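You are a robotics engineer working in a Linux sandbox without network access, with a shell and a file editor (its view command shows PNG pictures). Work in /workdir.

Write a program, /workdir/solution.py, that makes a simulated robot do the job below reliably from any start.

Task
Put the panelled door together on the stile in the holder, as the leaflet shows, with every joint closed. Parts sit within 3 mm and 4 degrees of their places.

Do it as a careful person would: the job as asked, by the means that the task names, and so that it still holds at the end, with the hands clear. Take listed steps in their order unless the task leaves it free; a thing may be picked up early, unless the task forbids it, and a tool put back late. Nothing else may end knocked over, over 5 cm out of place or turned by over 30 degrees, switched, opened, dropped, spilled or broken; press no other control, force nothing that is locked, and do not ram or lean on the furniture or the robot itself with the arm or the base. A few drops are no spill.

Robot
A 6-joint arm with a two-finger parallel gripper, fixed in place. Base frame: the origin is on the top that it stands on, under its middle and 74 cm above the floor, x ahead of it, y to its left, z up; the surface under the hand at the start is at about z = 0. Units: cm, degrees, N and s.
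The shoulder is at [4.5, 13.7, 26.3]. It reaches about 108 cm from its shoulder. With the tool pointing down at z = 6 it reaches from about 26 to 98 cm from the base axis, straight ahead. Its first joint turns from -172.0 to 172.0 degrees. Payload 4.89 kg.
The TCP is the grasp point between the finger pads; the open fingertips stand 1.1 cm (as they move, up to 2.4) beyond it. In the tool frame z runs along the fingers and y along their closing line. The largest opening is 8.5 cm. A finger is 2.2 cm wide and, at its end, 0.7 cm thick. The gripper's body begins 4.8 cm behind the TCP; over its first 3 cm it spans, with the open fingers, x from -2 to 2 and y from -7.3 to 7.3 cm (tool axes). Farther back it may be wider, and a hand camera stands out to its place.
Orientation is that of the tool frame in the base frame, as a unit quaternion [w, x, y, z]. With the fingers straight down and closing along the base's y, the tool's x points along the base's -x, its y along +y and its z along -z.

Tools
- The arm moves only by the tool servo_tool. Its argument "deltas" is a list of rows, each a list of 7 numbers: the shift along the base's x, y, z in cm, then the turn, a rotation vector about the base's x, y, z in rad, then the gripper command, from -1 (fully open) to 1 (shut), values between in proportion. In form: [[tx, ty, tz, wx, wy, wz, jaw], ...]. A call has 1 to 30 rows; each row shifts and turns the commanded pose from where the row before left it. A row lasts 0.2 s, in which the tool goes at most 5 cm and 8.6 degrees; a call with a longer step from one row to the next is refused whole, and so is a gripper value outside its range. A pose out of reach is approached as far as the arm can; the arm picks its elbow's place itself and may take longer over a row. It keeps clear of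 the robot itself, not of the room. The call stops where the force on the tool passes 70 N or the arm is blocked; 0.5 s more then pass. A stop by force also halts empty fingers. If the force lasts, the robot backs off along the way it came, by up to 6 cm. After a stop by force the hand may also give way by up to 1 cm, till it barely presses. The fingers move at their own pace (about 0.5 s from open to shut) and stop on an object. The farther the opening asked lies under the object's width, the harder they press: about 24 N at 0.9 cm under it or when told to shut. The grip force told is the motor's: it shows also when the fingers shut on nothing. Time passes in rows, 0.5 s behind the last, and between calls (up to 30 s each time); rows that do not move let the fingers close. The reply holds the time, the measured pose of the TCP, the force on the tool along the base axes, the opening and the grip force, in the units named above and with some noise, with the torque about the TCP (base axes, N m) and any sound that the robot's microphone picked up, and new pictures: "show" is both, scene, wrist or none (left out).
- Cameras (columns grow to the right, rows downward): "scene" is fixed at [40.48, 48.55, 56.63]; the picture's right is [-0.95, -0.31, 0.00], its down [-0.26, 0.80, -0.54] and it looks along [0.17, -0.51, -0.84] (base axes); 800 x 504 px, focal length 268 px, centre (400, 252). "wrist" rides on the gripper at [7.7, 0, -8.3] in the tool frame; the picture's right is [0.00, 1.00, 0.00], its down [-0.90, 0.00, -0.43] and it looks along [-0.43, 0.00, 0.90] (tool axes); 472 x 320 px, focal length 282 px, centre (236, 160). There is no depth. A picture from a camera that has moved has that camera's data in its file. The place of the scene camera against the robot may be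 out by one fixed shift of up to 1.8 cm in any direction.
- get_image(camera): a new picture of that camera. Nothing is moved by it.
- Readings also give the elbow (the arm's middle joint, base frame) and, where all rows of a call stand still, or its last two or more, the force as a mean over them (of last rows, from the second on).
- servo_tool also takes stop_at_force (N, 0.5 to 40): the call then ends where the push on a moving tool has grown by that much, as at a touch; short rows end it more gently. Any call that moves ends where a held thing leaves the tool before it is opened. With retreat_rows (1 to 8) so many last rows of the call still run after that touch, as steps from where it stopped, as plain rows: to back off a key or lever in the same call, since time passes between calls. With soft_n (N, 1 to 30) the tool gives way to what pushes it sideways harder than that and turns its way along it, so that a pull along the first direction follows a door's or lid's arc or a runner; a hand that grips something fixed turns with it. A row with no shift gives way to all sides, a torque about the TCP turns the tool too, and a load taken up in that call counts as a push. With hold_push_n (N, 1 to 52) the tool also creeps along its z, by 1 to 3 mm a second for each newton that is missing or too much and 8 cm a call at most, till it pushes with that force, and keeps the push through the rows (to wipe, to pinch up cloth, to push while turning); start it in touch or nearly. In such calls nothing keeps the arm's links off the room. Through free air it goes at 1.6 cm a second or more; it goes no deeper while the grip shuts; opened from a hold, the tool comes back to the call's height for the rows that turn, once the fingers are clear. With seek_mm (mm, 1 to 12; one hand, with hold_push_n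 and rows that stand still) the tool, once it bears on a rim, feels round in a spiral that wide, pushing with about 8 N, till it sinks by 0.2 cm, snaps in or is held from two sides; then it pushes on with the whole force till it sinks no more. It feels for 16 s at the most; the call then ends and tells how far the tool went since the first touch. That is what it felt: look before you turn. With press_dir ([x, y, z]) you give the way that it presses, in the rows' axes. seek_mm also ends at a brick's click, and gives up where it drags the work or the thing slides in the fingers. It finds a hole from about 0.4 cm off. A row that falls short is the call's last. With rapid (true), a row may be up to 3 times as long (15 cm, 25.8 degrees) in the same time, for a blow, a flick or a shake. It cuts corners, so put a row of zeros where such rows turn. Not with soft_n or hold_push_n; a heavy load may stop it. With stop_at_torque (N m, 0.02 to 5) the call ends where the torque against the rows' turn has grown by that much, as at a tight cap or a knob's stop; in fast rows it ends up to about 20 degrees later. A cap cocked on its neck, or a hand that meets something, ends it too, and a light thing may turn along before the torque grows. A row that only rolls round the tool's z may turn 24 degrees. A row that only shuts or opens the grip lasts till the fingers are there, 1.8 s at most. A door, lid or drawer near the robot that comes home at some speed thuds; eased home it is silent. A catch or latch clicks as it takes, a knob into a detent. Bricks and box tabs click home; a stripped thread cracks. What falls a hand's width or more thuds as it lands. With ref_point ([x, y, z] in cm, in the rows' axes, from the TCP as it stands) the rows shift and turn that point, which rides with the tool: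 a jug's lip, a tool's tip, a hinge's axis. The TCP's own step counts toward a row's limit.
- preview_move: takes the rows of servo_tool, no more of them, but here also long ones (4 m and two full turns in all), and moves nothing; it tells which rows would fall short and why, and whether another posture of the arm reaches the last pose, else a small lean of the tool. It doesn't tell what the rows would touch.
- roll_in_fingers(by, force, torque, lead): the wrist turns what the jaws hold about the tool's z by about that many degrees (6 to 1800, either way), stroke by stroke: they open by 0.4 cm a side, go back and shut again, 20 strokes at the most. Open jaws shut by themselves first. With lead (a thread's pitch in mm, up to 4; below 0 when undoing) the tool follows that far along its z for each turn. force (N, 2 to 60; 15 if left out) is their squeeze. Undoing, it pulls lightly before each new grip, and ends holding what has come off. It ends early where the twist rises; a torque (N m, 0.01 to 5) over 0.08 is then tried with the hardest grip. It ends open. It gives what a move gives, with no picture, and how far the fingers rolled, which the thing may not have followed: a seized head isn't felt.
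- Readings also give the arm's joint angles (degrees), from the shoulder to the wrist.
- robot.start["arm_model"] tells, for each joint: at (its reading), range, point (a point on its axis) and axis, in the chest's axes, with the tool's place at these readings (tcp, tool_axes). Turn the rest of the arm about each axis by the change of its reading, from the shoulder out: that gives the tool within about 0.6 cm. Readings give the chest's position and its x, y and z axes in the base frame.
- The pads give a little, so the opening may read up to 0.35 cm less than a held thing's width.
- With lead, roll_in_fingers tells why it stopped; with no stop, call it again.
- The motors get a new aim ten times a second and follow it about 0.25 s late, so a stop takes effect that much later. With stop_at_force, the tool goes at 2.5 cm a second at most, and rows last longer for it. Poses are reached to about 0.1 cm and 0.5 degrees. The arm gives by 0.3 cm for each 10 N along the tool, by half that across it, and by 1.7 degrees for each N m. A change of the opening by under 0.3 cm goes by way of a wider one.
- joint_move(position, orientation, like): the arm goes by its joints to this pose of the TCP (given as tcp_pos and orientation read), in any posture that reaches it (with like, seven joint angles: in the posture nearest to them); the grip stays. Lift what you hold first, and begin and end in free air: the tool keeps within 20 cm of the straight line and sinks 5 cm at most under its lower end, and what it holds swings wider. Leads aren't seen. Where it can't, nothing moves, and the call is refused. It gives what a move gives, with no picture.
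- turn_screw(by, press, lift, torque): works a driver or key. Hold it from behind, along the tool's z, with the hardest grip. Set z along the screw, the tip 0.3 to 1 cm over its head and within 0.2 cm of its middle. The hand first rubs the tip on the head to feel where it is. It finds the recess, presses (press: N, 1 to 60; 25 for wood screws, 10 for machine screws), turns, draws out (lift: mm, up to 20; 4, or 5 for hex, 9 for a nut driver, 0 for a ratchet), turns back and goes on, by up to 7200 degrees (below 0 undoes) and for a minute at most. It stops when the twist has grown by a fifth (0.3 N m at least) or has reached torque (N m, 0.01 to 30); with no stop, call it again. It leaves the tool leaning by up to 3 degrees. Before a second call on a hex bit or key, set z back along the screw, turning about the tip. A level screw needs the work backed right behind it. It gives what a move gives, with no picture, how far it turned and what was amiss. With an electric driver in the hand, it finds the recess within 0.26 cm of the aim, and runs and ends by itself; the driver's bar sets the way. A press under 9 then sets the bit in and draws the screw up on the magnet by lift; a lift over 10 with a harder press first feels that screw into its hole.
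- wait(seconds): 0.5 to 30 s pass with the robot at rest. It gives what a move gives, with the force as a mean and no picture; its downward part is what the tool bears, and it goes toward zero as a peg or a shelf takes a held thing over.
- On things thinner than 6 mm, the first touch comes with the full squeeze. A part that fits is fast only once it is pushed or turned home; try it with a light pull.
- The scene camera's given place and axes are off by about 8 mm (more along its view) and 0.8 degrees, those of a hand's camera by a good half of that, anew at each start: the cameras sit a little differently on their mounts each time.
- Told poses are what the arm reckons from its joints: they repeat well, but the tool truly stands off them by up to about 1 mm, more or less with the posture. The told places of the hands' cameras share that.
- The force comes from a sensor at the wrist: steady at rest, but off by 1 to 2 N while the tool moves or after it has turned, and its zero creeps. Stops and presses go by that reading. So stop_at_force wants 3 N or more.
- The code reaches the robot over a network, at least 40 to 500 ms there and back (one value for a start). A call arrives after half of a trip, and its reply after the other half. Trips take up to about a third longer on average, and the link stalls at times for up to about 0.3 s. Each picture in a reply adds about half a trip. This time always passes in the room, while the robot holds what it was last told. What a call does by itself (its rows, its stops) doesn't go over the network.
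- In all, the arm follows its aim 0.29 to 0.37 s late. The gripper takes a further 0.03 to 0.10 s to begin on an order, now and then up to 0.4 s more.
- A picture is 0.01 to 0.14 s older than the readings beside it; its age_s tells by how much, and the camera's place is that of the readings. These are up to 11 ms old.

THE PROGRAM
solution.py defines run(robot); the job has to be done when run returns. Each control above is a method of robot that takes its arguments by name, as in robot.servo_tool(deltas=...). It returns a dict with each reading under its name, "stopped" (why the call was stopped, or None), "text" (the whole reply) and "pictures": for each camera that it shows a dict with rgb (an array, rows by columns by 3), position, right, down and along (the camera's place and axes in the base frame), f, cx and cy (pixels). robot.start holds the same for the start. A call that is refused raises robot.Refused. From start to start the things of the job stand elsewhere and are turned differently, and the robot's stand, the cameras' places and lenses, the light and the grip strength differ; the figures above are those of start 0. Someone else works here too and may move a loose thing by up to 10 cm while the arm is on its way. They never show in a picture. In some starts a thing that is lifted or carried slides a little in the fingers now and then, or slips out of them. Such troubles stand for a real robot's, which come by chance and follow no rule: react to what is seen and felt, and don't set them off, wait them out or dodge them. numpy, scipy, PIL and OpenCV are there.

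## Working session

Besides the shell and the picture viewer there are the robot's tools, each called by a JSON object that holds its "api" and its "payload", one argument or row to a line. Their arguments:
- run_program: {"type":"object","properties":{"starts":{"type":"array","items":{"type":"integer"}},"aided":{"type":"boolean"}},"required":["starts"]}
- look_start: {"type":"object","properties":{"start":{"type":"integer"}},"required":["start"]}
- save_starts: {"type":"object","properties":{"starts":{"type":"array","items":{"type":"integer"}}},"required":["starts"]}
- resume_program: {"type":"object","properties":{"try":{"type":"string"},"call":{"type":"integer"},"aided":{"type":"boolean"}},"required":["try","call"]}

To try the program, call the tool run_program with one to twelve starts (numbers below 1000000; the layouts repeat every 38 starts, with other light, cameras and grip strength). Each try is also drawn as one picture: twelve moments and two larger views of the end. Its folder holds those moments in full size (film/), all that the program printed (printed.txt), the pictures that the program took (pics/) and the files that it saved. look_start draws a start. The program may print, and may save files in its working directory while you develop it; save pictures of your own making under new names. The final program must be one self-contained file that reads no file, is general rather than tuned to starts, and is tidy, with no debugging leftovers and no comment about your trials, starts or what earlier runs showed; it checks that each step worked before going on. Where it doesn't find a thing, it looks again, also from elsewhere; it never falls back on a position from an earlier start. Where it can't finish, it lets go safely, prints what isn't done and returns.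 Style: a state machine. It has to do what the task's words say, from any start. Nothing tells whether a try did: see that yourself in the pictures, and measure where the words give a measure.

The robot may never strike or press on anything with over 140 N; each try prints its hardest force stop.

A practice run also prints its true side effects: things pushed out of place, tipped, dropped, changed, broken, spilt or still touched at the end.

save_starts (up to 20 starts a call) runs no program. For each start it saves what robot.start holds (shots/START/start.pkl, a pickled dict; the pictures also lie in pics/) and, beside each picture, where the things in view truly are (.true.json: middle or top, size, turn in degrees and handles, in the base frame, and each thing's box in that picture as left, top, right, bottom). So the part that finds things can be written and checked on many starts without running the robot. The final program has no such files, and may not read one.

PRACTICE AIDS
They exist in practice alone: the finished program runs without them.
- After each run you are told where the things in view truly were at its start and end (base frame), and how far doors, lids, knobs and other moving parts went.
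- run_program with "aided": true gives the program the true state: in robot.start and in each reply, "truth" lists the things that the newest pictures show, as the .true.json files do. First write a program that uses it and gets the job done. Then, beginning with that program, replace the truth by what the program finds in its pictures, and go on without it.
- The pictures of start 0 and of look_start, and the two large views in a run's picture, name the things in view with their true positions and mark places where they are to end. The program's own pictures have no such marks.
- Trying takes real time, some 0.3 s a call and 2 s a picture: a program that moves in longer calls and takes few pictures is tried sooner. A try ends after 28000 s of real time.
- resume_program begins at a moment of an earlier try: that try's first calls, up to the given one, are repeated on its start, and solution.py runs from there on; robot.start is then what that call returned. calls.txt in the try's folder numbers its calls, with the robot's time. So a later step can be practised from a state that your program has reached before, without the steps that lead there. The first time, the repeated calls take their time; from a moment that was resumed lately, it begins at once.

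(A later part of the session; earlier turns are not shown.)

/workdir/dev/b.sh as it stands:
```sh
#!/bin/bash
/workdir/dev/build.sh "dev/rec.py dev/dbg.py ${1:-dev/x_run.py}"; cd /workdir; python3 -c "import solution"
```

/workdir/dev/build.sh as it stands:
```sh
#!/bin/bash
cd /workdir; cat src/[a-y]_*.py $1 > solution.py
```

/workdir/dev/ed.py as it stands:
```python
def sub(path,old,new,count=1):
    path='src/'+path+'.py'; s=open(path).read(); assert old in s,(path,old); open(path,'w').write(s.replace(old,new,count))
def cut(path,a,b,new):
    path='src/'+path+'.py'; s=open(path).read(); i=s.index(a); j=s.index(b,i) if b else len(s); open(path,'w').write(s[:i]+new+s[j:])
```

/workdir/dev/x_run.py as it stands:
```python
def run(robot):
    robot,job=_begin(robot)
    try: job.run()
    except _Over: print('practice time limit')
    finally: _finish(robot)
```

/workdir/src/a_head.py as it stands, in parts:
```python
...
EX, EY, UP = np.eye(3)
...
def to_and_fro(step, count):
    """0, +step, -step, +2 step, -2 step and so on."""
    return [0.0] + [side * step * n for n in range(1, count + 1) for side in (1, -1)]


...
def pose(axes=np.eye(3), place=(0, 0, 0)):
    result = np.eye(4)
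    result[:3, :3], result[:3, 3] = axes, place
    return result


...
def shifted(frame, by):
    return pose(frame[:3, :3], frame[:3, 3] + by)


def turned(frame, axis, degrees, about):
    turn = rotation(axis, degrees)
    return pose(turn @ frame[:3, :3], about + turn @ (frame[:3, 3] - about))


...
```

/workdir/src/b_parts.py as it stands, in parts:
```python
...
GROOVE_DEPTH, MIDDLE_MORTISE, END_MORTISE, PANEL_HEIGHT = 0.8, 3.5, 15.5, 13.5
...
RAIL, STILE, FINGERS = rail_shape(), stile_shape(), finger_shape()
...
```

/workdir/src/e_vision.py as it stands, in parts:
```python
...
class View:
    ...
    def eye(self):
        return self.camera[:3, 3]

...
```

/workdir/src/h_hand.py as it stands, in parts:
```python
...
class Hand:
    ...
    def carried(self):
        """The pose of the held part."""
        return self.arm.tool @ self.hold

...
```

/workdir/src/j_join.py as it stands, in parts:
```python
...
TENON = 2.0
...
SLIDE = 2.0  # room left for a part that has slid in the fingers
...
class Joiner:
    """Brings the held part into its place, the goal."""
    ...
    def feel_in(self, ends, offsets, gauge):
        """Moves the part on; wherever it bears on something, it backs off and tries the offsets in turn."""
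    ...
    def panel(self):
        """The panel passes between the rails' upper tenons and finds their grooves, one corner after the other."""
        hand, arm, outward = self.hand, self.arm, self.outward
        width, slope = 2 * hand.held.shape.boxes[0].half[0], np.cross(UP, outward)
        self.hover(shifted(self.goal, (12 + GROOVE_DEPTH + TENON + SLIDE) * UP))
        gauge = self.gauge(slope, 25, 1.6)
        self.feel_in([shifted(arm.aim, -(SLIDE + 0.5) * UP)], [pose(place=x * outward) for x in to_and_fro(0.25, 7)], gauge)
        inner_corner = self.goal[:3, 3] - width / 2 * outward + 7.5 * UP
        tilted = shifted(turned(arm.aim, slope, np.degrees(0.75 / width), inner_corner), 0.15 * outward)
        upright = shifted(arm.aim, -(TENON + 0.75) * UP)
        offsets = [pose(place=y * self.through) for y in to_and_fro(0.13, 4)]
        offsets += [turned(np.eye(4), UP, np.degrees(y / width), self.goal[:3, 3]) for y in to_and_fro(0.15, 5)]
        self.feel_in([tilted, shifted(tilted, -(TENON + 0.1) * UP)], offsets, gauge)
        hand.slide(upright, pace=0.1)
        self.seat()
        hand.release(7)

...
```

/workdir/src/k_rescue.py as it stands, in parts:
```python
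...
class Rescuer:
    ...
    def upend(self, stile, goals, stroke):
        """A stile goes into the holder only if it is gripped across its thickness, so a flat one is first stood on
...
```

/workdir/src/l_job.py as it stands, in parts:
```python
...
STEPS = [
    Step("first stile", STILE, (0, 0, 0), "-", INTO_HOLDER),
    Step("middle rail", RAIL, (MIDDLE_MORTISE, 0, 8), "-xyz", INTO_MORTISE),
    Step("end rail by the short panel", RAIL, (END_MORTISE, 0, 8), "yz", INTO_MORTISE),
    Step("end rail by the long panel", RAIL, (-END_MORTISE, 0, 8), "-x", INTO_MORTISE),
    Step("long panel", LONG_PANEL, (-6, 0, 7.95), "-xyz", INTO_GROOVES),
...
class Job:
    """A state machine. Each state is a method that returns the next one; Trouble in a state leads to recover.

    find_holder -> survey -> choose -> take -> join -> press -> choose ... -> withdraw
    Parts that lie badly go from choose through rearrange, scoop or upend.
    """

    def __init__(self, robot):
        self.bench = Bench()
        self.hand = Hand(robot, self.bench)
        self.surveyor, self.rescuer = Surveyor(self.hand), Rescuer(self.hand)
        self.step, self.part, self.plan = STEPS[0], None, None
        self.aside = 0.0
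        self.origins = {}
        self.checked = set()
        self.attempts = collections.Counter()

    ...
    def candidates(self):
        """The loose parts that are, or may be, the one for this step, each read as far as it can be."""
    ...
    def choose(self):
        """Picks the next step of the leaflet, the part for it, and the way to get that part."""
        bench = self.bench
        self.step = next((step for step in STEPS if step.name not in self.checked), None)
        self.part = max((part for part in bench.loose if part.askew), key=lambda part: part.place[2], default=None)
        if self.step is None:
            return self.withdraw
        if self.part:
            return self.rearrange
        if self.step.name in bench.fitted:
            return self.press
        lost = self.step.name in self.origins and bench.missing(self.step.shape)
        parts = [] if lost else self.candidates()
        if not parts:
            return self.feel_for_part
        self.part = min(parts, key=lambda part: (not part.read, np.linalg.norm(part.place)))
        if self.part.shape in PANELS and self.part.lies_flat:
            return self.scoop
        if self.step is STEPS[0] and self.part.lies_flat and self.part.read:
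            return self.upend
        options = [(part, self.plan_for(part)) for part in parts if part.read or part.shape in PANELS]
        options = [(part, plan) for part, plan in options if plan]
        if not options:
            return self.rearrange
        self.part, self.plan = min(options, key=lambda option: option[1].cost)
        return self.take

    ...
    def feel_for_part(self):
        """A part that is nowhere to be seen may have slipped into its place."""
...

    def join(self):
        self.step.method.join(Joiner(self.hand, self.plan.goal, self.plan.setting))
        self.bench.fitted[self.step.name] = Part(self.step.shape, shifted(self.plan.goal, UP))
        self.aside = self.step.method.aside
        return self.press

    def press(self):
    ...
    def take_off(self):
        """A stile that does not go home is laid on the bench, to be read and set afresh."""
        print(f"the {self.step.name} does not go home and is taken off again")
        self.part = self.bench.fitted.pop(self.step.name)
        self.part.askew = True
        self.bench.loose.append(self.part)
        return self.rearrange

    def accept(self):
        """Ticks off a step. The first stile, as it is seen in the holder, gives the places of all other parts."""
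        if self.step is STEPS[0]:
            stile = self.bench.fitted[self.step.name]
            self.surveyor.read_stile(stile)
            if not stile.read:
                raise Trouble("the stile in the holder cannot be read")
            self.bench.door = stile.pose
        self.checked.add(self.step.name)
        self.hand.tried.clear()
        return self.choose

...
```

```bash
cd /workdir && cp -r src src_bak_066 && python3 - <<'E'
exec(open('dev/ed.py').read())
sub('j_join','''        """The panel passes between the rails' upper tenons and finds their grooves, one corner after the other."""''',
'''        """The panel passes between the rails' upper tenons and finds their grooves, one corner after the other.

        A panel that slides in the fingers also turns, so the way between the tenons is sought in pendulum swings.
        """''')
sub('j_join','''        self.feel_in([shifted(arm.aim, -(SLIDE + 0.5) * UP)], [pose(place=x * outward) for x in to_and_fro(0.25, 7)], gauge)
''','''        pivot = hand.carried[:3, 3] + (2 * width - PANEL_HEIGHT / 2) * UP
        swings = [turned(np.eye(4), slope, -np.degrees(x / (2 * width)), pivot) for x in to_and_fro(0.25, 7)]
        self.feel_in([shifted(arm.aim, -(SLIDE + 0.7) * UP)], swings, gauge)
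''')
sub('j_join','''        upright = shifted(arm.aim, -(TENON + 0.75) * UP)
''','''        upright = shifted(arm.aim, -(TENON + 0.55) * UP)
''')
sub('j_join','''        offsets += [turned(np.eye(4), UP, np.degrees(y / width), self.goal[:3, 3]) for y in to_and_fro(0.15, 5)]
        self.feel_in([tilted, shifted(tilted, -(TENON + 0.1) * UP)], offsets, gauge)''',
'''        offsets += [turned(np.eye(4), UP, np.degrees(y / width), self.goal[:3, 3]) for y in to_and_fro(0.15, 5)]
        offsets += [pose(place=y * self.through - 0.25 * outward) for y in to_and_fro(0.13, 2)]
        self.feel_in([tilted, shifted(tilted, -(TENON - 0.1) * UP)], offsets, gauge)''')
sub('l_job','''        self.checked = set()
''','''        self.checked, self.doubted = set(), []
''')
sub('l_job','''        parts = [] if lost else self.candidates()
''','''        if self.doubted and not lost:
            self.step = self.doubted.pop()
            self.checked.discard(self.step.name)
            return self.press
        parts = [] if lost else self.candidates()
''')
sub('l_job','''    def join(self):
        self.step.method.join(Joiner(self.hand, self.plan.goal, self.plan.setting))
''','''    def join(self):
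        """Sets the part. If that goes wrong, the standing rails may have been knocked, and are felt again later."""
        self.doubted = [step for step in STEPS if step.shape is RAIL and step.name in self.checked]
        self.step.method.join(Joiner(self.hand, self.plan.goal, self.plan.setting))
        self.doubted = []
''')
sub('l_job','''        self.hand.tried.clear()
''','')
sub('l_job','''    find_holder -> survey -> choose -> take -> join -> press -> choose ... -> withdraw
    Parts that lie badly go from choose through rearrange, scoop or upend.
''','''    find_holder -> survey -> choose -> take -> join -> press -> accept -> choose ... -> withdraw
    From choose, a part that lies badly goes through rearrange, scoop or upend, and a lost one through
    feel_for_part. From press, a stile that does not go home goes through take_off.
''')
E
cat src/i_survey.py | sed -n '1,89p;153,275p'
```

```text
# ---------------------------------------------------------------------------------------------
# Surveying the bench and reading the parts
# ---------------------------------------------------------------------------------------------

PATCHES = [(0, -8), (30, 4), (0, 13), (-30, 4), (44, 18), (44, -8), (14, 26), (-22, 26), (-20, -22), (-44, -14), (-44, 16)]
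GROOVE_SIGHTS = [(20, 15), (16, 17), (24, 14), (20, 20), (24, 24), (30, 22), (38, 24)]  # distance and slope


def corners(x0, x1, y0, y1, z=0.0):
    return [(x, y, z) for x in (x0, x1) for y in (y0, y1)]


def eyes_over(place, heights):
    """Camera places above a point: straight over it first, then more and more to a side."""
    offsets = [np.zeros(3)] + [reach * heading(angle) for reach in (5, 11, 18, 28) for angle in range(0, 360, 60)]
    return [place * [1, 1, 0] + offset + height * UP for offset in offsets for height in heights]


class Surveyor:
    def __init__(self, hand):
        self.hand, self.arm, self.bench = hand, hand.arm, hand.bench
        self.random, self.sidestep = np.random.default_rng(0), np.zeros(2)

    def find_holder(self):
        """Finds the holder in the scene picture or, failing that, by turning the hand's camera all round."""
        self.hand.slide(shifted(self.arm.aim, max(40 - self.arm.aim[2, 3], 0) * UP), pace=4)
        lookout = self.arm.aim
        for turn in (None, 0, 65, 130, -65, -130, 180):
            self.bench.holder = None
            if turn is None:
                view = View(self.hand.robot.get_image(camera="scene")["pictures"]["scene"])
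            else:
                goal = lookout @ pose(rotation(UP, turn))
                if self.hand.planner().rate(goal)[1][0] < 0:
                    continue
                self.hand.go(goal)
                view = self.hand.picture()
            for score, top in find_rectangles(view, (20, 3.6), HOLDER_TOP, np.zeros(3), 80, count=1, cell=0.5):
                debug("holder", turn, score)
                if score > 0.5 and self.measure_holder(shifted(top, -HOLDER_TOP * UP)):
                    return
        self.bench.holder = None
        raise Trouble("the holder was not found")

    def measure_holder(self, guess):
        """Confirms the holder from above, and measures it and the wrist camera from several sides."""
        bench = self.bench
        bench.set_holder(guess)
        view = self.hand.look(bench.point(*corners(-25, 25, -10, 10)), eyes_over(guess[:3, 3], (42, 48)))
        found = find_rectangles(view, (20, 3.6), HOLDER_TOP, guess[:3, 3], 15, count=1) if view else []
        if not found or found[0][0] < 0.5:
            return False
        bench.set_holder(shifted(found[0][1], -HOLDER_TOP * UP))
        views, tools, first = [view], [self.arm.tool], self.arm.aim
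        for rolls in ((80, 55, -130, 30), (-80, -55, 130, -30)):
            goals = [turned(first, view.camera[:3, 2], roll, view.eye) for roll in rolls]
            goals = [goal for goal, room in zip(goals, self.hand.planner().rate(goals)[1]) if room > 1.5]
            if goals:
                self.hand.go(goals[0])
                views.append(self.hand.picture())
                tools.append(self.arm.tool)
        for aside in bench.point((-28, 2, 0), (-10, 22, 0), (14, 20, 0), (28, 2, 0)):
            view = self.hand.look(bench.point(*corners(-21, 21, -5, 5, HOLDER_TOP)), eyes_over(aside, (36, 44)))
            if view:
                views.append(view)
                tools.append(self.arm.tool)
        self.hand.mount, frame = calibrate(views, tools, HOLDER, bench.holder)
        bench.set_holder(frame)
        empty, filled = (fit(views, shape, frame, reaches=(2,))[1] for shape in (EMPTY_HOLDER, FILLED_HOLDER))
        debug("calibrated", len(views), frame[:3, 3], empty, filled, step_between(np.eye(4), self.hand.mount))
        if filled > empty:
            bench.fitted["first stile"] = Part(STILE, shifted(frame, SEAT * UP))
        return max(empty, filled) > 0.75

    def find_leaflet(self):
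        """Looks along the back of the bench for the leaflet, which the arm has to keep off."""
        bench = self.bench
        for x in (22, -22, 0, 40, -40):
            points = bench.point(*corners(x - 24, x + 24, -32, -24), *corners(x - 24, x + 24, -32, -24, 27))
            view = self.hand.look(points, eyes_over(bench.point([0.6 * x, 12, 0])[0], (48, 55)))
            if view:
                behind = bench.holder @ pose(rotation(UP, 180), [x, -24, 0])
                page, score = find_board([(view, 1.0 * paper(view))], [21, 0, 14.85], behind @ LEAFLET_PAGE,
                                         ON_TABLE * [22, 22, 0, 0, 0, 0.5])
                debug("leaflet", page[:3, 3], score)
                if score > 0.45:
                    bench.leaflet = page @ inverse(LEAFLET_PAGE)
                    return


    def find_rack(self, views):
        """Follows up the walnut colour in the pictures till it has led to the panels in their rack."""
        bench = self.bench
        for place in walnut_places(views, bench.solids(), PANEL_IN_RACK, lambda points: bench.carries(points, (10, 18))):
            bench.rack = pose(bench.holder[:3, :3], [*place[:2], bench.holder[2, 3]])
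            if self.look_in_rack(*PANELS):
                return
            bench.rack = None

    def note_fallen(self, views, shape, examined):
        """Looks from several sides at each patch of walnut colour that is not yet examined, while a panel is missing."""
        bench = self.bench
        for place in walnut_places(views, bench.brown_things(), 2, bench.carries):
            if bench.missing(shape) and all(np.linalg.norm(place - other) > 6 for other in examined):
                examined.append(place)
                eyes = [eyes_over(place + 14 * heading(angle), (38, 45)) for angle in range(0, 360, 90)]
                close = list(filter(None, [self.hand.look(place + corners(-12, 12, -12, 12), side) for side in eyes]))
                frame = find_fallen(close, shape, place - UP, bench) if len(close) > 1 else None
                bench.loose += [] if frame is None else [self.as_fallen(shape, frame)]

    def look_in_rack(self, *shapes):
        """Looks down into the rack, where the panels show apart from each other. Returns those that are there."""
        bench, views, found = self.bench, [], {}
        others = [part for part in bench.loose if part.shape in PANELS and part.shape not in shapes]
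        for asides in ((5, -5), (8, -8)) if bench.rack is not None else ():
            missing = [shape for shape in shapes if shape not in found]
            if missing:
                views += filter(None, [self.hand.look(apply(bench.rack, corners(-9, 9, -6, 6, 15)),
                                                      eyes_over(apply(bench.rack, aside * EY), (41, 46))) for aside in asides])
            for shape in missing if views else ():
                frame = find_racked(views, shape, bench.rack, [solid for part in [*others, *found.values()] for solid in part.boxes])
                if frame is not None:
                    found[shape] = Part(shape, frame)
        bench.loose = [part for part in bench.loose if part.shape not in found] + list(found.values())
        if len(found) == 2:
            bench.rack[:2, 3] = np.mean([part.place[:2] for part in found.values()], axis=0)
        return list(found.values())

    def look_at(self, part, points, eyes):
        """A picture of a part, which must still be where it was; None if the camera cannot get there."""
        view = self.hand.look(apply(part.pose, points), eyes)
        if view is not None:
            self.hand.confirm(part, view)
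        return view

    def is_grooved(self, rail, side):
        """Whether an edge of a rail has a groove; None if it cannot be seen."""
        normal, length, screens = side * rail.pose[:3, 0], rail.pose[:3, 2], self.bench.solids(rail)
        if normal[2] < -0.5:
            return None
        points = np.array([2.05 * side * EX + z * UP for z in np.linspace(-4.5, 4.5, 7)])
        low = apply(rail.pose, points) - 0.8 * UP * rail.lies_flat
        for slopes in np.radians([(45, 38), (30, 52)]) * rail.lies_flat:
            eyes = [rail.place + distance * (np.sin(slope) * normal + np.cos(slope) * UP) + aside * length
                    for slope in slopes for aside in (0, 8, -8) for distance in (21, 17, 26)]
            eyes = [eye for eye in eyes if not any(solid.hides(low, eye).sum() > 2 for solid in screens)]
            view = self.look_at(rail, points * [1, 1, 1.7], eyes)
            grooved = view and shows_groove(view, rail.pose, side * EX, UP, screens)
            if grooved is not None:
                return grooved
        return None

    def read_rails(self):
        """Finds out which edges of the loose rails are grooved, and turns their frames so that +x is one of them."""
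        rails = self.bench.loose_of(RAIL)
        edges = [(rail, side) for rail in rails for side in (1, -1)]
        edges.sort(key=lambda edge: (edge[1] * np.dot(edge[0].pose[:3, 0], edge[0].place) > 0, np.linalg.norm(edge[0].place)))
        for rail, side in edges:
            self.deduce_grooves(rails)
            if side not in rail.grooves:
                grooved = self.is_grooved(rail, side)
                if grooved is not None:
                    rail.grooves[side] = grooved
        self.deduce_grooves(rails)
        for rail in rails:
            if rail.read and not rail.grooves[1]:
                rail.pose, rail.grooves = rail.pose @ HALF_TURN["y"], {1: True, -1: False}
        return rails

    def deduce_grooves(self, rails):
        """Every rail has a groove, and just one of the three has two."""
        plain = sum(False in rail.grooves.values() for rail in rails)
        twin_known = "middle rail" in self.bench.fitted or any(sum(rail.grooves.values()) == 2 for rail in rails)
        for rail in rails:
            if len(rail.grooves) == 1:
                (side, grooved), = rail.grooves.items()
                if not grooved or twin_known or plain == 2:
                    rail.grooves[-side] = not (grooved and twin_known)
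            rail.read = len(rail.grooves) == 2

    def read_stile(self, stile):
        """Finds out which way round a stile is, then measures it in a picture that shows both its ends."""
        stile.read = stile.read or self.orient_stile(stile)
        ends = [(x, y, z) for x in (-19, 19) for y in (-1, 1) for z in (-2, 2)]
        self.look_at(stile, ends, eyes_over(stile.place, (31, 36, 44)))

    def orient_stile(self, stile):
        """Turns a stile's frame so that the groove is at +z and the middle mortise at +x. Returns whether it could."""
        if np.dot(stile.pose[:3, 2], self.bench.holder[:3, 1] + UP) < 0:
            stile.pose = stile.pose @ HALF_TURN["y"]
        for _ in range(1 + stile.lies_flat):
            evidence, middle = 0.0, stile.place
            for count, shift in enumerate(to_and_fro(1.5, 3)[:6]):
                length, _, normal = stile.pose[:3, :3].T
                eyes = [stile.place + distance * heading(slope * stile.lies_flat)[:2] @ [normal, UP] + (shift + aside) * length
                        for distance, slope in GROOVE_SIGHTS[count % 3:] for aside in to_and_fro(5, 2)]
                mouth = apply(stile.pose, [(-5, 0, 2.1), (5, 0, 2.1)])
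                eyes = [eye for eye in eyes if not any(s.hides(mouth, eye).any() for s in self.bench.solids(stile))]
                view = self.look_at(stile, [(x, 0, 2) for x in range(-7, 8, 2)], eyes)
                if not (view and shows_groove(view, stile.pose, UP, EX, self.bench.solids(stile))):
                    break
                stile.pose = shifted(stile.pose, np.dot(middle - stile.place, length) * length)
                evidence += mortise_side(view, stile.pose)
                debug("mortise", evidence, stile.pose[:3, 0])
                if abs(evidence) > 0.22:
                    stile.pose = stile.pose if evidence > 0 else stile.pose @ HALF_TURN["z"]
                    return True
            if stile.lies_flat:
                stile.pose = stile.pose @ HALF_TURN["y"]
        return False
```

```bash
cd /workdir && dev/b.sh
```

```text
(no output)
```

{"api": "run_program", "payload": {
  "starts": [113,120,121,122,123,124,125,126,127,128,129,130],
  "aided": true
}}

```text
start 113: the program ran to its end; ended at 1650 s after 754 calls; force stops 0; side effects: none; picture: runs/067_start113/film.png
truly, at the start (base frame, cm): door stile middle [11.1, 43.3, 1.0], turned -103.0 degrees; end rail middle [24.2, 72.4, 1.0], turned -102.0 degrees; end rail middle [14.5, 87.7, 1.0], turned -81.0 degrees; twin-grooved rail middle [24.0, 80.5, 1.0], turned -89.0 degrees; long walnut panel middle [29.5, 14.0, 8.6], turned -90.0 degrees; short walnut panel middle [20.5, 14.0, 8.6], turned -90.0 degrees; door stile middle [25.0, 47.0, 3.2], turned -90.0 degrees
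truly, at the end (base frame, cm): door stile middle [25.0, 47.1, 19.2], turned -90.0 degrees; end rail middle [25.0, 31.6, 11.2], turned 90.0 degrees; end rail middle [25.0, 62.6, 11.2], turned -90.0 degrees; twin-grooved rail middle [25.0, 43.6, 11.2], turned -90.0 degrees; long walnut panel middle [25.0, 53.1, 11.2], turned -90.0 degrees; short walnut panel middle [25.0, 37.7, 11.2], turned -90.0 degrees; door stile middle [25.0, 47.1, 3.2], turned -90.0 degrees; leaflet middle [48.3, 74.4, 13.3], turned -80.0 degrees
take: the rail slipped out of the fingers
take: the rail slipped out of the fingers
join: the rail slipped out of the fingers
rearrange: the rail slipped out of the fingers
The door is together, and every joint was felt closed.

start 120: the program ran to its end; ended at 1128 s after 559 calls; force stops 0; side effects: none; picture: runs/067_start120/film.png
truly, at the start (base frame, cm): door stile middle [20.9, 37.3, 1.0], turned -87.0 degrees; end rail middle [24.9, 61.2, 1.0], turned -72.0 degrees; end rail middle [28.0, 82.6, 1.0], turned -71.0 degrees; twin-grooved rail middle [30.9, 71.4, 1.0], turned -88.0 degrees; long walnut panel middle [34.5, 4.0, 8.6], turned -90.0 degrees; short walnut panel middle [25.5, 4.0, 8.6], turned -90.0 degrees; door stile middle [30.0, 37.0, 3.2], turned -90.0 degrees; leaflet middle [52.5, 58.7, 13.3], turned -90.0 degrees
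truly, at the end (base frame, cm): door stile middle [30.1, 37.0, 19.2], turned -90.0 degrees; end rail middle [30.1, 21.6, 11.2], turned 90.0 degrees; end rail middle [30.1, 52.6, 11.2], turned -90.0 degrees; twin-grooved rail middle [30.1, 33.6, 11.2], turned 90.0 degrees; long walnut panel middle [30.0, 43.1, 11.2], turned -90.0 degrees; short walnut panel middle [30.1, 27.6, 11.2], turned 90.0 degrees; door stile middle [30.0, 37.1, 3.2], turned -90.0 degrees; leaflet middle [52.5, 58.7, 13.3], turned -90.0 degrees
The door is together, and every joint was felt closed.

start 121: the program ran to its end; ended at 1457 s after 671 calls; force stops 2, the hardest at 378 N; side effects: none; picture: runs/067_start121/film.png
truly, at the start (base frame, cm): door stile middle [17.2, 37.2, 1.0], turned -105.0 degrees; end rail middle [27.1, 66.1, 1.0], turned -90.0 degrees; end rail middle [23.9, 85.2, 1.0], turned -83.0 degrees; twin-grooved rail middle [29.9, 72.8, 1.0], turned -94.0 degrees; long walnut panel middle [34.5, 9.0, 8.6], turned -90.0 degrees; short walnut panel middle [25.5, 9.0, 8.6], turned -90.0 degrees; door stile middle [39.1, 43.1, 2.0], turned 99.0 degrees
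truly, at the end (base frame, cm): door stile middle [30.0, 42.1, 19.2], turned -90.0 degrees; end rail middle [30.0, 26.5, 11.2], turned 90.0 degrees; end rail middle [30.0, 57.6, 11.2], turned -90.0 degrees; twin-grooved rail middle [30.0, 38.5, 11.2], turned -90.0 degrees; long walnut panel middle [30.0, 48.1, 11.2], turned -90.0 degrees; short walnut panel middle [30.0, 32.6, 11.2], turned -90.0 degrees; door stile middle [30.0, 42.1, 3.2], turned -90.0 degrees; leaflet middle [55.4, 71.1, 13.3], turned -91.0 degrees
join: the stile slipped out of the fingers
join: the arm does not reach its pose
survey: stopped in row 2: the force on the tool passed its limit at 122 N (the readings are from after the stop); the commanded pose is now the measured one
The door is together, and every joint was felt closed.

start 122: the program ran to its end; ended at 1629 s after 802 calls; force stops 0; side effects: none; picture: runs/067_start122/film.png
truly, at the start (base frame, cm): door stile middle [34.9, 15.9, 1.0], turned -121.0 degrees; end rail middle [53.8, 37.7, 1.0], turned -137.0 degrees; end rail middle [70.5, 50.8, 1.0], turned -165.0 degrees; twin-grooved rail middle [64.4, 36.7, 1.0], turned -139.0 degrees; long walnut panel middle [27.2, -14.5, 8.6], turned -135.0 degrees; short walnut panel middle [20.9, -8.1, 8.6], turned -135.0 degrees; door stile middle [52.3, 3.7, 2.0], turned -144.0 degrees
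truly, at the end (base frame, cm): door stile middle [47.5, 12.0, 19.2], turned -135.0 degrees; end rail middle [36.5, 1.1, 11.2], turned 45.0 degrees; end rail middle [58.4, 23.0, 11.2], turned -135.0 degrees; twin-grooved rail middle [45.0, 9.6, 11.2], turned 45.0 degrees; long walnut panel middle [51.7, 16.3, 11.2], turned -135.0 degrees; short walnut panel middle [40.8, 5.4, 11.2], turned 45.0 degrees; door stile middle [47.4, 12.0, 3.2], turned -135.0 degrees; leaflet middle [88.1, 15.9, 13.3], turned -131.0 degrees
join: the stile slipped out of the fingers
join: the first tenon is not in the stile's groove
The door is together, and every joint was felt closed.

start 123: the program ran to its end; ended at 1229 s after 596 calls; force stops 0; side effects: none; picture: runs/067_start123/film.png
truly, at the start (base frame, cm): door stile middle [39.5, 15.1, 1.0], turned -116.0 degrees; end rail middle [70.1, 31.5, 1.0], turned -114.0 degrees; end rail middle [77.0, 50.6, 1.0], turned -113.0 degrees; twin-grooved rail middle [78.8, 35.4, 1.0], turned -137.0 degrees; long walnut panel middle [34.3, -14.5, 8.6], turned -135.0 degrees; short walnut panel middle [27.9, -8.1, 8.6], turned -135.0 degrees; door stile middle [49.7, -7.7, 2.0], turned -126.0 degrees
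truly, at the end (base frame, cm): door stile middle [54.5, 12.0, 19.2], turned -135.0 degrees; end rail middle [43.5, 1.1, 11.2], turned 45.0 degrees; end rail middle [65.4, 23.0, 11.2], turned -135.0 degrees; twin-grooved rail middle [52.0, 9.6, 11.2], turned -135.0 degrees; long walnut panel middle [58.7, 16.3, 11.2], turned -135.0 degrees; short walnut panel middle [47.8, 5.4, 11.2], turned -135.0 degrees; door stile middle [54.5, 12.0, 3.2], turned -135.0 degrees; leaflet middle [90.7, 15.3, 13.3], turned -126.0 degrees
The door is together, and every joint was felt closed.

start 124: the program ran to its end; ended at 1167 s after 541 calls; force stops 0; side effects: none; picture: runs/067_start124/film.png
truly, at the start (base frame, cm): door stile middle [43.3, -21.9, 1.0], turned -178.0 degrees; end rail middle [72.1, -27.0, 1.0], turned -177.0 degrees; end rail middle [89.3, -22.3, 1.0], turned -177.0 degrees; twin-grooved rail middle [78.9, -28.2, 1.0], turned -177.0 degrees; long walnut panel middle [14.0, -34.5, 8.6], turned -180.0 degrees; short walnut panel middle [14.0, -25.5, 8.6], turned -180.0 degrees; door stile middle [47.0, -30.0, 3.2], turned -180.0 degrees; leaflet middle [83.7, -48.8, 13.3], turned -179.0 degrees
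truly, at the end (base frame, cm): door stile middle [47.1, -30.0, 19.2], turned 180.0 degrees; end rail middle [31.6, -30.0, 11.2], turned 0.0 degrees; end rail middle [62.6, -30.1, 11.2], turned 180.0 degrees; twin-grooved rail middle [43.6, -30.0, 11.2], turned 180.0 degrees; long walnut panel middle [53.2, -30.1, 11.2], turned 180.0 degrees; short walnut panel middle [37.7, -30.1, 11.2], turned 180.0 degrees; door stile middle [47.1, -30.0, 3.2], turned 180.0 degrees; leaflet middle [83.7, -48.8, 13.3], turned -179.0 degrees
The door is together, and every joint was felt closed.

start 125: the program ran to its end; ended at 2288 s after 972 calls; force stops 0; side effects: none; picture: runs/067_start125/film.png
truly, at the start (base frame, cm): door stile middle [10.6, 47.1, 1.0], turned -76.0 degrees; end rail middle [20.2, 73.3, 1.0], turned -81.0 degrees; end rail middle [25.9, 90.7, 1.0], turned -86.0 degrees; twin-grooved rail middle [20.4, 82.1, 1.0], turned -78.0 degrees; long walnut panel middle [29.5, 14.0, 8.6], turned -90.0 degrees; short walnut panel middle [20.5, 14.0, 8.6], turned -90.0 degrees; door stile middle [39.4, 50.0, 2.0], turned 87.0 degrees
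truly, at the end (base frame, cm): door stile middle [10.6, 47.1, 1.0], turned -76.0 degrees; end rail middle [25.0, 31.4, 11.2], turned 90.0 degrees; end rail middle [25.0, 62.4, 11.2], turned -90.0 degrees; twin-grooved rail middle [24.9, 42.7, 11.5], turned -90.0 degrees; long walnut panel middle [33.3, 54.1, 3.4], turned -132.0 degrees; short walnut panel middle [20.5, 14.0, 8.6], turned -90.0 degrees; door stile middle [25.0, 46.9, 3.2], turned -90.0 degrees; leaflet middle [52.4, 77.0, 13.3], turned -90.0 degrees
choose: the rail is no longer where it was seen
take: the rail slipped out of the fingers
join: the long panel slipped out of the fingers
rearrange: stopped in row 17: the force on the tool changed by as much as was asked; the commanded pose now lies on the row's line, as far along as the tool got
rearrange: stopped in row 16: the force on the tool changed by as much as was asked; the commanded pose now lies on the row's line, as far along as the tool got
rearrange: stopped in row 17: the force on the tool changed by as much as was asked; the commanded pose now lies on the row's line, as far along as the tool got
rearrange: stopped in row 16: the force on the tool changed by as much as was asked; the commanded pose now lies on the row's line, as far along as the tool got
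rearrange: stopped in row 17: the force on the tool changed by as much as was asked; the commanded pose now lies on the row's line, as far along as the tool got
rearrange: stopped in row 20: the force on the tool changed by as much as was asked; the commanded pose now lies on the row's line, as far along as the tool got
rearrange: the long panel slipped out of the fingers
practice time limit

start 126: the program ran to its end; ended at 1203 s after 606 calls; force stops 0; side effects: none; picture: runs/067_start126/film.png
truly, at the start (base frame, cm): door stile middle [43.7, 20.1, 1.0], turned -134.0 degrees; end rail middle [65.5, 29.8, 1.0], turned -129.0 degrees; end rail middle [71.5, 47.5, 1.0], turned -130.0 degrees; twin-grooved rail middle [70.5, 38.4, 1.0], turned -132.0 degrees; long walnut panel middle [27.2, -14.5, 8.6], turned -135.0 degrees; short walnut panel middle [20.9, -8.1, 8.6], turned -135.0 degrees; door stile middle [49.0, 4.7, 2.0], turned -132.0 degrees
truly, at the end (base frame, cm): door stile middle [47.5, 12.0, 19.2], turned -135.0 degrees; end rail middle [36.5, 1.1, 11.2], turned 45.0 degrees; end rail middle [58.4, 23.0, 11.2], turned -135.0 degrees; twin-grooved rail middle [45.0, 9.6, 11.2], turned 45.0 degrees; long walnut panel middle [51.7, 16.3, 11.2], turned -135.0 degrees; short walnut panel middle [40.8, 5.4, 11.2], turned 45.0 degrees; door stile middle [47.4, 12.0, 3.2], turned -135.0 degrees; leaflet middle [85.7, 17.2, 13.3], turned -139.0 degrees
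The door is together, and every joint was felt closed.

start 127: the program ran to its end; ended at 1723 s after 772 calls; force stops 0; side effects: none; picture: runs/067_start127/film.png
truly, at the start (base frame, cm): door stile middle [15.1, 39.4, 1.0], turned -103.0 degrees; end rail middle [27.1, 61.4, 1.0], turned -96.0 degrees; end rail middle [21.4, 81.9, 1.0], turned -101.0 degrees; twin-grooved rail middle [28.0, 70.1, 1.0], turned -75.0 degrees; long walnut panel middle [34.5, 4.0, 8.6], turned -90.0 degrees; short walnut panel middle [25.5, 4.0, 8.6], turned -90.0 degrees; door stile middle [30.0, 37.0, 3.2], turned -90.0 degrees
truly, at the end (base frame, cm): door stile middle [30.1, 37.1, 19.2], turned -90.0 degrees; end rail middle [30.1, 52.6, 11.2], turned -90.0 degrees; end rail middle [30.1, 21.6, 11.2], turned 90.0 degrees; twin-grooved rail middle [30.1, 33.6, 11.2], turned 90.0 degrees; long walnut panel middle [30.1, 43.1, 11.2], turned -90.0 degrees; short walnut panel middle [30.1, 27.6, 11.2], turned 90.0 degrees; door stile middle [30.0, 37.1, 3.2], turned -90.0 degrees; leaflet middle [51.1, 72.1, 13.3], turned -91.0 degrees
take: the rail slipped out of the fingers
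join: the rail slipped out of the fingers
join: the long panel slipped out of the fingers
take: the stile slipped out of the fingers
The door is together, and every joint was felt closed.

start 128: the program ran to its end; ended at 1151 s after 593 calls; force stops 0; side effects: none; picture: runs/067_start128/film.png
truly, at the start (base frame, cm): door stile middle [38.4, -20.7, 1.0], turned -179.0 degrees; end rail middle [72.6, -26.0, 1.0], turned 174.0 degrees; end rail middle [89.7, -17.9, 1.0], turned -156.0 degrees; twin-grooved rail middle [80.9, -34.5, 1.0], turned -179.0 degrees; long walnut panel middle [14.0, -34.5, 8.6], turned 180.0 degrees; short walnut panel middle [14.0, -25.5, 8.6], turned 180.0 degrees; door stile middle [46.5, -37.3, 2.0], turned -9.0 degrees
truly, at the end (base frame, cm): door stile middle [47.0, -30.0, 19.2], turned -180.0 degrees; end rail middle [31.6, -30.0, 11.2], turned 0.0 degrees; end rail middle [62.6, -30.0, 11.2], turned -180.0 degrees; twin-grooved rail middle [43.6, -30.0, 11.2], turned -180.0 degrees; long walnut panel middle [53.1, -30.0, 11.2], turned -180.0 degrees; short walnut panel middle [37.7, -30.0, 11.2], turned 180.0 degrees; door stile middle [47.1, -30.0, 3.2], turned 180.0 degrees; leaflet middle [80.6, -56.0, 13.3], turned 180.0 degrees
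The door is together, and every joint was felt closed.

start 129: the program ran to its end; ended at 1697 s after 777 calls; force stops 0; side effects: none; picture: runs/067_start129/film.png
truly, at the start (base frame, cm): door stile middle [17.8, 37.0, 1.0], turned -92.0 degrees; end rail middle [25.2, 61.3, 1.0], turned -89.0 degrees; end rail middle [27.1, 81.3, 1.0], turned -114.0 degrees; twin-grooved rail middle [30.4, 71.0, 1.0], turned -92.0 degrees; long walnut panel middle [34.5, 4.0, 8.6], turned -90.0 degrees; short walnut panel middle [25.5, 4.0, 8.6], turned -90.0 degrees; door stile middle [41.7, 23.6, 2.0], turned -95.0 degrees
truly, at the end (base frame, cm): door stile middle [29.9, 37.1, 19.2], turned -90.0 degrees; end rail middle [29.9, 21.6, 11.2], turned 90.0 degrees; end rail middle [30.0, 52.6, 11.2], turned -90.0 degrees; twin-grooved rail middle [29.9, 33.6, 11.2], turned 90.0 degrees; long walnut panel middle [29.9, 43.1, 11.2], turned -90.0 degrees; short walnut panel middle [29.9, 27.6, 11.2], turned 90.0 degrees; door stile middle [30.0, 37.1, 3.2], turned -90.0 degrees
take: the stile slipped out of the fingers
join: the rail does not find the groove
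recover: the arm does not reach its pose
The door is together, and every joint was felt closed.

start 130: the program ran to its end; ended at 1093 s after 550 calls; force stops 0; side effects: none; picture: runs/067_start130/film.png
truly, at the start (base frame, cm): door stile middle [44.8, -17.2, 1.0], turned -171.0 degrees; end rail middle [69.8, -18.3, 1.0], turned -150.0 degrees; end rail middle [90.5, -26.2, 1.0], turned 149.0 degrees; twin-grooved rail middle [80.2, -31.7, 1.0], turned -180.0 degrees; long walnut panel middle [14.0, -34.5, 8.6], turned -180.0 degrees; short walnut panel middle [14.0, -25.5, 8.6], turned -180.0 degrees; door stile middle [47.0, -30.0, 3.2], turned -180.0 degrees
truly, at the end (base frame, cm): door stile middle [47.1, -30.1, 19.2], turned 180.0 degrees; end rail middle [31.6, -30.0, 11.2], turned 0.0 degrees; end rail middle [62.6, -30.1, 11.2], turned 180.0 degrees; twin-grooved rail middle [43.6, -30.1, 11.2], turned 180.0 degrees; long walnut panel middle [53.2, -30.0, 11.2], turned -180.0 degrees; short walnut panel middle [37.7, -30.0, 11.2], turned -180.0 degrees; door stile middle [47.1, -30.0, 3.2], turned -180.0 degrees
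The door is together, and every joint was felt closed.
```

```bash
cd /workdir; grep -nE "TROUBLE|EVENT" runs/067_start121/debug.txt | cut -c1-220; grep -nE "limit|reach" runs/067_start121/trace.txt | cut -c1-300
```

```text
242:[457] EVENT ['stopped in row 10: the held thing left the tool']
243:[457] TROUBLE the stile slipped out of the fingers
366:[615] TROUBLE the arm does not reach its pose
369:[619] TROUBLE stopped in row 2: the force on the tool passed its limit at 122 N (the readings are from after the stop); the commanded pose is now the measured one
615:615 t=1281.2 servo 2 [] p=[22.34,44.24,20.8] F=[-7.4,1.6,7.9] M=[-0.27,1.1,-0.65] g=4.51/0.1 ["out of reach,approached as far as the arm can: row 2 (row 2: the arm would meet the robot's body; short by 1.2 cm and 0.0 degrees)"] 
617:617 t=1284.1 servo 6 [] p=[22.2,44.2,20.81] F=[-7.3,1.8,8.3] M=[-0.29,1.13,-0.66] g=5.55/0.0 ["out of reach,approached as far as the arm can: row 1 (row 1: the arm would meet the robot's body; short by 0.9 cm and 0.0 degrees)"] 
618:618 t=1286.2 servo 4 [] p=[27.21,55.61,11.41] F=[39.1,82.1,-12.1] M=[-4.57,1.94,-8.43] g=7.47/0.0 ['stops so far: 1,the hardest at 378 N','stopped in row 1: the force on the tool passed its limit at 378 N (the readings are from after the stop)'] 
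619:619 t=1290.0 servo 30 [] p=[28.32,61.56,10.1] F=[-10.5,1.3,1.8] M=[-0.09,0.64,-0.09] g=7.96/1.7 ['stops so far: 2,the hardest at 378 N','stopped in row 2: the force on the tool passed its limit at 122 N (the readings are from after the stop)'] 
620:620 t=1292.5 servo 30 [] p=[27.89,59.66,11.53] F=[-1.3,18.9,2.7] M=[-1.19,1.03,-2.03] g=8.44/0.0 ['out of reach,approached as far as the arm can: row 1 (row 1: joint 5 at its end (1 is at the shoulder); short by 1.2 cm and 2.0 degrees)','stops so far: 2,the hardest at 378 N'] 
```

```bash
cd /workdir && cat src/c_kin.py; cat dev/rec.py
```

```text
# ---------------------------------------------------------------------------------------------
# The arm's build, and paths that keep it clear
# ---------------------------------------------------------------------------------------------

FULL_GAP = 8.5
STRAIGHT_WRIST = 14
FINGER_SPHERES = slice(10, 30)
HAND_DOWN = np.diag([-1.0, 1.0, -1.0])
CAMERA_IN_TOOL = pose(axes_from([-0.43, 0, 0.903], EY), [7.7, 0, -8.25])
STAND = [box([0.5, -4, 5], [15, 18.5, 5]), box([4.5, 0, 18], [0, 0, 10.5], 9.2), box([-9.3, -17.5, 50], [0, 0, 50], 4.7)]


def fingertip(gap):
    """How far the fingertips stand beyond the TCP; they swing forward as they close."""
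    return np.sqrt(5.75 ** 2 - (gap / 2 - 0.55) ** 2) - 3.3


def hand_spheres(gap):
    """Rows of (x, y, z, radius) in the tool frame that cover the hand and its camera."""
    tip, inner = fingertip(gap), gap / 2
    rows = [(0, 0, -10.5, 4.8), (0, 0, -15, 4.8), (0, 0, -19, 4.7), (0, 0, -23, 4.7), (0, 0, -27.5, 4.7),
            (8.3, 0, -9.5, 3.4), (5, 0, -11.5, 2.2), (-4.5, 0, -12, 2.3), (0, 1.8, -7, 2.7), (0, -1.8, -7, 2.7)]
    for side in (-1, 1):
        rows += [(x, side * (inner + 0.37), tip - 0.4, 0.4) for x in (-0.7, 0.7)]
        rows += [(x, side * (inner + 0.7), tip - back, 0.7) for x in (-0.4, 0.4) for back in (1.4, 2.4, 3.4)]
        rows += [(0, side * (inner + 1.7), tip - 5.3, 1.8), (0, side * (inner / 2 + 3.6), tip - 8, 2.0)]
    return np.array(rows, float)


class Kinematics:
    """Closed-form kinematics of the six-joint arm with its elbow up; the fifth joint's sign is its posture."""

    def __init__(self, start):
        model = start["arm_model"]
        base, shoulder, _, elbow, wrist, _, flange = np.array(model["point"], float)
        across, link, along = (unit(model["axis"][i]) for i in (1, 5, 6))
        self.origin = base + start["chest position"]
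        self.upper = np.linalg.norm(np.cross(elbow - shoulder, across))
        self.fore = np.linalg.norm(np.cross(wrist - elbow, across))
        self.link = np.dot(wrist - flange, link)
        centre = np.array(model["point"][5]) - self.link * link
        self.offset = np.dot(centre - base, across)
        self.hand = np.dot(np.array(model["tcp"]) - centre, along)
        self.low, self.high = np.delete(np.array(model["range"], float), 2, axis=0).T + [[1.2], [-1.2]]
        self.low[2] = 14

    def chain(self, joints):
        """For rows of joint angles: tool poses, shoulder axes, elbows, forearm ends and wrist centres."""
        q = np.atleast_2d(joints).T
        swing = rotation(UP, q[0])
        pitch = swing @ rotation(EY, q[1] + q[2] - q[3])
        elbow = self.origin + swing @ rotation(EY, q[1]) @ UP * self.upper
        wrist = elbow + swing @ rotation(EY, q[1] + q[2]) @ UP * self.fore
        centre = wrist + swing @ EY * self.offset + pitch @ EX * self.link
        tools = np.tile(np.eye(4), (q.shape[1], 1, 1))
        tools[:, :3, :3] = pitch @ rotation(EX, 90 - q[4]) @ HAND_DOWN @ rotation(UP, q[5])
        tools[:, :3, 3] = centre + tools[:, :3, 2] * self.hand
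        return tools, swing @ EY, elbow, wrist, centre

    def solve(self, tools, posture=1):
        """Rows of joint angles for tool poses; a pose out of reach gives NaN."""
        tools = np.asarray(tools).reshape(-1, 4, 4)
        axes = tools[:, :3, :3]
        centre = tools[:, :3, 3] - axes[:, :, 2] * self.hand - self.origin
        radius = np.maximum(np.hypot(centre[:, 0], centre[:, 1]), self.offset)
        first = np.arctan2(centre[:, 1], centre[:, 0]) - np.arcsin(self.offset / radius)
        swing = rotation(UP, np.degrees(first))
        along = np.einsum("nji,nj->ni", swing, axes[:, :, 2])
        fifth = posture * np.arccos(np.clip(along[:, 1], -1, 1))
        pitch = np.arctan2(-posture * along[:, 0], -posture * along[:, 2])
        out = np.sqrt(radius ** 2 - self.offset ** 2) - self.link * np.cos(pitch)
        up = centre[:, 2] + self.link * np.sin(pitch)
        cosine = (out ** 2 + up ** 2 - self.upper ** 2 - self.fore ** 2) / (2 * self.upper * self.fore)
        third = np.arccos(np.clip(cosine, -1, 1))
        second = np.arctan2(out, up) - np.arctan2(self.fore * np.sin(third), self.upper + self.fore * np.cos(third))
        unrolled = swing @ rotation(EY, np.degrees(pitch)) @ rotation(EX, 90 - np.degrees(fifth)) @ HAND_DOWN
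        roll = unrolled.transpose(0, 2, 1) @ axes
        sixth = np.arctan2(roll[:, 1, 0], roll[:, 0, 0])
        joints = np.degrees(np.c_[first, second, third, second + third - pitch, fifth, sixth])
        joints = (joints - self.low) % 360 + self.low
        joints[(joints > self.high).any(1) | (np.abs(joints[:, 4]) < STRAIGHT_WRIST)] = np.nan
        return joints


class Planner:
    """Clearances and joint paths for one opening of the hand, one load and one set of obstacles."""

    def __init__(self, kinematics, obstacles, gap, load=()):
        self.kinematics = kinematics
        self.obstacles = obstacles
        self.spheres = np.vstack([hand_spheres(gap)] + [part.spheres() for part in load])

    def gaps(self, joints):
        """For rows of joint angles, the arm's distances from each obstacle and from each part of the robot itself."""
        tools, across, elbow, wrist, centre = self.kinematics.chain(joints)
        origin, offset = self.kinematics.origin, across * self.kinematics.offset
        hand = np.einsum("nij,kj->nki", tools[:, :3, :3], self.spheres[:, :3]) + tools[:, None, :3, 3]
        link = centre - wrist - offset
        knuckles = np.stack([wrist + offset * t for t in (-0.17, 0.15, 0.55)]
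                            + [wrist + offset + link * t for t in (-0.23, 0.15, 0.55)], 1)
        forearm = np.stack([elbow + (wrist - elbow) * t for t in np.linspace(0, 0.88, 8)], 1)
        upper = np.stack([origin + offset + (elbow - origin) * t for t in np.linspace(0, 1, 9)], 1)
        ends = np.concatenate([hand, knuckles], 1)
        end_radii = np.r_[self.spheres[:, 3], np.full(6, 4.7)]
        points = np.concatenate([ends, forearm, wrist[:, None], upper[:, 3:]], 1)
        radii = np.r_[end_radii, 9, np.full(7, 6.0), 7.1, np.full(6, 8.5)]
        gaps = [(thing.distance(points) - radii).min(1) for thing in self.obstacles]
        gaps += [(thing.distance(ends) - end_radii).min(1) for thing in STAND]
        gaps.append((STAND[2].distance(np.concatenate([forearm, upper], 1)) - 7).min(1))
        for limb, radius, chosen in ((upper, 8.9, slice(None)), (forearm, 6.5, slice(len(self.spheres))),
                                     (np.concatenate([forearm, knuckles[:, :3]], 1), 7.2, FINGER_SPHERES)):
            apart = np.linalg.norm(ends[:, chosen, None] - limb[:, None], axis=-1).min(2)
            gaps.append((apart - end_radii[chosen] - radius).min(1))
        gaps.append(np.einsum("ni,ni->n", centre - origin, np.cross(across, UP)) - 5)
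        return np.column_stack(gaps)

    def clearance(self, joints):
        """The least distance from anything, for rows of joint angles; very low where they are NaN."""
        result, valid = np.full(len(joints), -99.0), ~np.isnan(joints[:, 0])
        if valid.any():
            result[valid] = self.gaps(joints[valid]).min(1)
        return result

    def rate(self, tools, posture=1):
        """Joint angles and clearances for tool poses."""
        joints = self.kinematics.solve(tools, posture)
        return joints, self.clearance(joints)

    def rate_strokes(self, tools, strokes, posture=1):
        """Like rate, with the least clearance on straight moves from each pose; tries the other posture if need be."""
        joints, least = self.rate(tools, posture)
        strokes = [np.broadcast_to(stroke, (len(tools), 3)) for stroke in strokes]
        for stroke in strokes:
            before = joints
            for share in (0.2, 0.5, 1.0):
                moved = tools.copy()
                moved[:, :3, 3] += share * stroke
                after = self.kinematics.solve(moved, posture)
                after[(least < -1) | (np.abs(after - before).max(1) > 45)] = np.nan
                before, least = after, np.minimum(least, self.clearance(after))
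        tight = least < 0
        if posture > 0 and tight.any():
            joints[tight], least[tight] = self.rate_strokes(tools[tight], [stroke[tight] for stroke in strokes], -1)
        return joints, least

    def path(self, start, goal, margin=2.0):
        """Joint waypoints from start to goal, or None. Near its ends the path may be as tight as they are."""
        tight = np.minimum(self.gaps([start, goal]) - 0.3, margin)

        def free(a, b):
            joints = np.linspace(a, b, 3 + int(np.abs(b - a).max() / 2))
            away = np.abs(joints - np.array([[start], [goal]])).max(2, keepdims=True)
            return (self.gaps(joints) >= np.minimum((tight[:, None] + 0.04 * away).min(0), margin)).all()

        def raised(end):
            tool = self.kinematics.chain(end)[0][0]
            lifts = self.kinematics.solve([shifted(tool, UP * height) for height in (6, 14, 24)], np.sign(end[4]))
            return [end] + [lift for lift in lifts if np.abs(lift - end).max() < 90 and free(end, lift)]

        if free(start, goal):
            return [start, goal]
        pairs = list(itertools.product(raised(start), raised(goal)))
        random = np.random.default_rng(0)
        vias = start + (goal - start) * random.random((400, 6)) + random.normal(0, 20, (400, 6))
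        vias = np.clip(vias, self.kinematics.low, self.kinematics.high)
        vias = vias[(self.clearance(vias) > margin) & (np.abs(vias[:, 4]) > STRAIGHT_WRIST)]
        routes = [[start, a, b, goal] for a, b in pairs]
        routes += [[start, a, via, b, goal] for via, (a, b) in zip(vias, itertools.cycle(pairs))]
        routes.sort(key=lambda route: travel(route[:-1], route[1:]).sum())
        for route in routes:
            if all(free(a, b) for a, b in zip(route[1:-2], route[2:-1])):
                return route
        return None


def strain(joints):
    """A cost for rows of joint angles: the unusual posture and wrist joints near their ends count."""
    fifth, sixth = np.abs(joints[:, 4:]).T
    return 6 * (joints[:, 4] < 0) + np.maximum(fifth - 155, 0) / 3 + np.maximum(sixth - 165, 0)


def travel(a, b):
    """A measure of the way between joint angles, in which the large joints count most."""
    return np.linalg.norm((np.asarray(b) - a) * [1, 1, 0.8, 0.5, 0.5, 0.25], axis=-1)



import pickle as _pk, time as _time
class _Rec:
    def __init__(s, robot):
        s._r = robot; s.start = robot.start; s.Refused = robot.Refused; s.log = []; s.n = 0; s.tag=''; s.trace=[]; s.job=None; s.truth=robot.start.get('truth'); s.last=robot.start
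    def __getattr__(s, name):
        f = getattr(s._r, name)
        def call(**k):
            r = f(**k); s.n += 1; s.truth=r.get('truth'); h=s.job.hand if s.job else None
            for cam, pic in (r.get('pictures') or {}).items():
                s.log.append(dict(n=s.n, tag=s.tag, cam=cam, pic=pic, truth=r.get('truth'), last={a:b for a,b in s.last.items() if a!='pictures'},
                    **(dict(mount=h.mount,hold=h.hold.copy(),held=h.held and h.held.shape.name,holder=h.bench.holder,door=h.bench.door,part=s.job.part and s.job.part.pose.copy()) if h else {})))
            if 'tcp_pos' in r:
                s.last = {a: b for a, b in r.items() if a not in ('pictures', 'truth')}
                extra=[l.replace('the force on the tool changed by as much as was asked','force').split('; the commanded')[0] for l in r['text'].split('\n') if not l.startswith(('clock','tcp_pos','orientation','wrist_force','moment','finger_gap','gripper_force','joint','elbow','chest','mean force'))]
                tr=''
                if h and h.held and s.truth:
                    T=pose(Rotation.from_quat(np.roll(r["orientation"],-1)).as_matrix(),r["tcp_pos"]); c=(T@h.hold)[:3,3]
                    t=min(s.truth,key=lambda t:np.linalg.norm(c-t['centre'])); tr=f"true-mine(tool)={((t['centre']-c)@T[:3,:3]).round(2).tolist()} y{t['yaw']} t{t['tilt']} z{t['foot_top_z']}"
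                s.trace.append(f"{s.n} t={r.get('clock')} {name[:5]} {len(k.get('deltas',[]))} {[b for a,b in k.items() if a not in ('deltas','position','orientation','like')]} p={r['tcp_pos']} F={r.get('wrist_force')} M={r.get('moment')} g={r['finger_gap']}/{r['gripper_force']} {extra or ''} {tr}".replace(', ',','))
                if any('heard' in e or 'left' in e for e in extra): debug('EVENT',extra)
            else: s.trace.append(f"{s.n} {name} {k}")
            return r
        return call
    def save(s):
        _pk.dump(dict(start=s.start, log=s.log), open('log.pkl', 'wb')); open('trace.txt','w').write('\n'.join(s.trace)+'\n')
```

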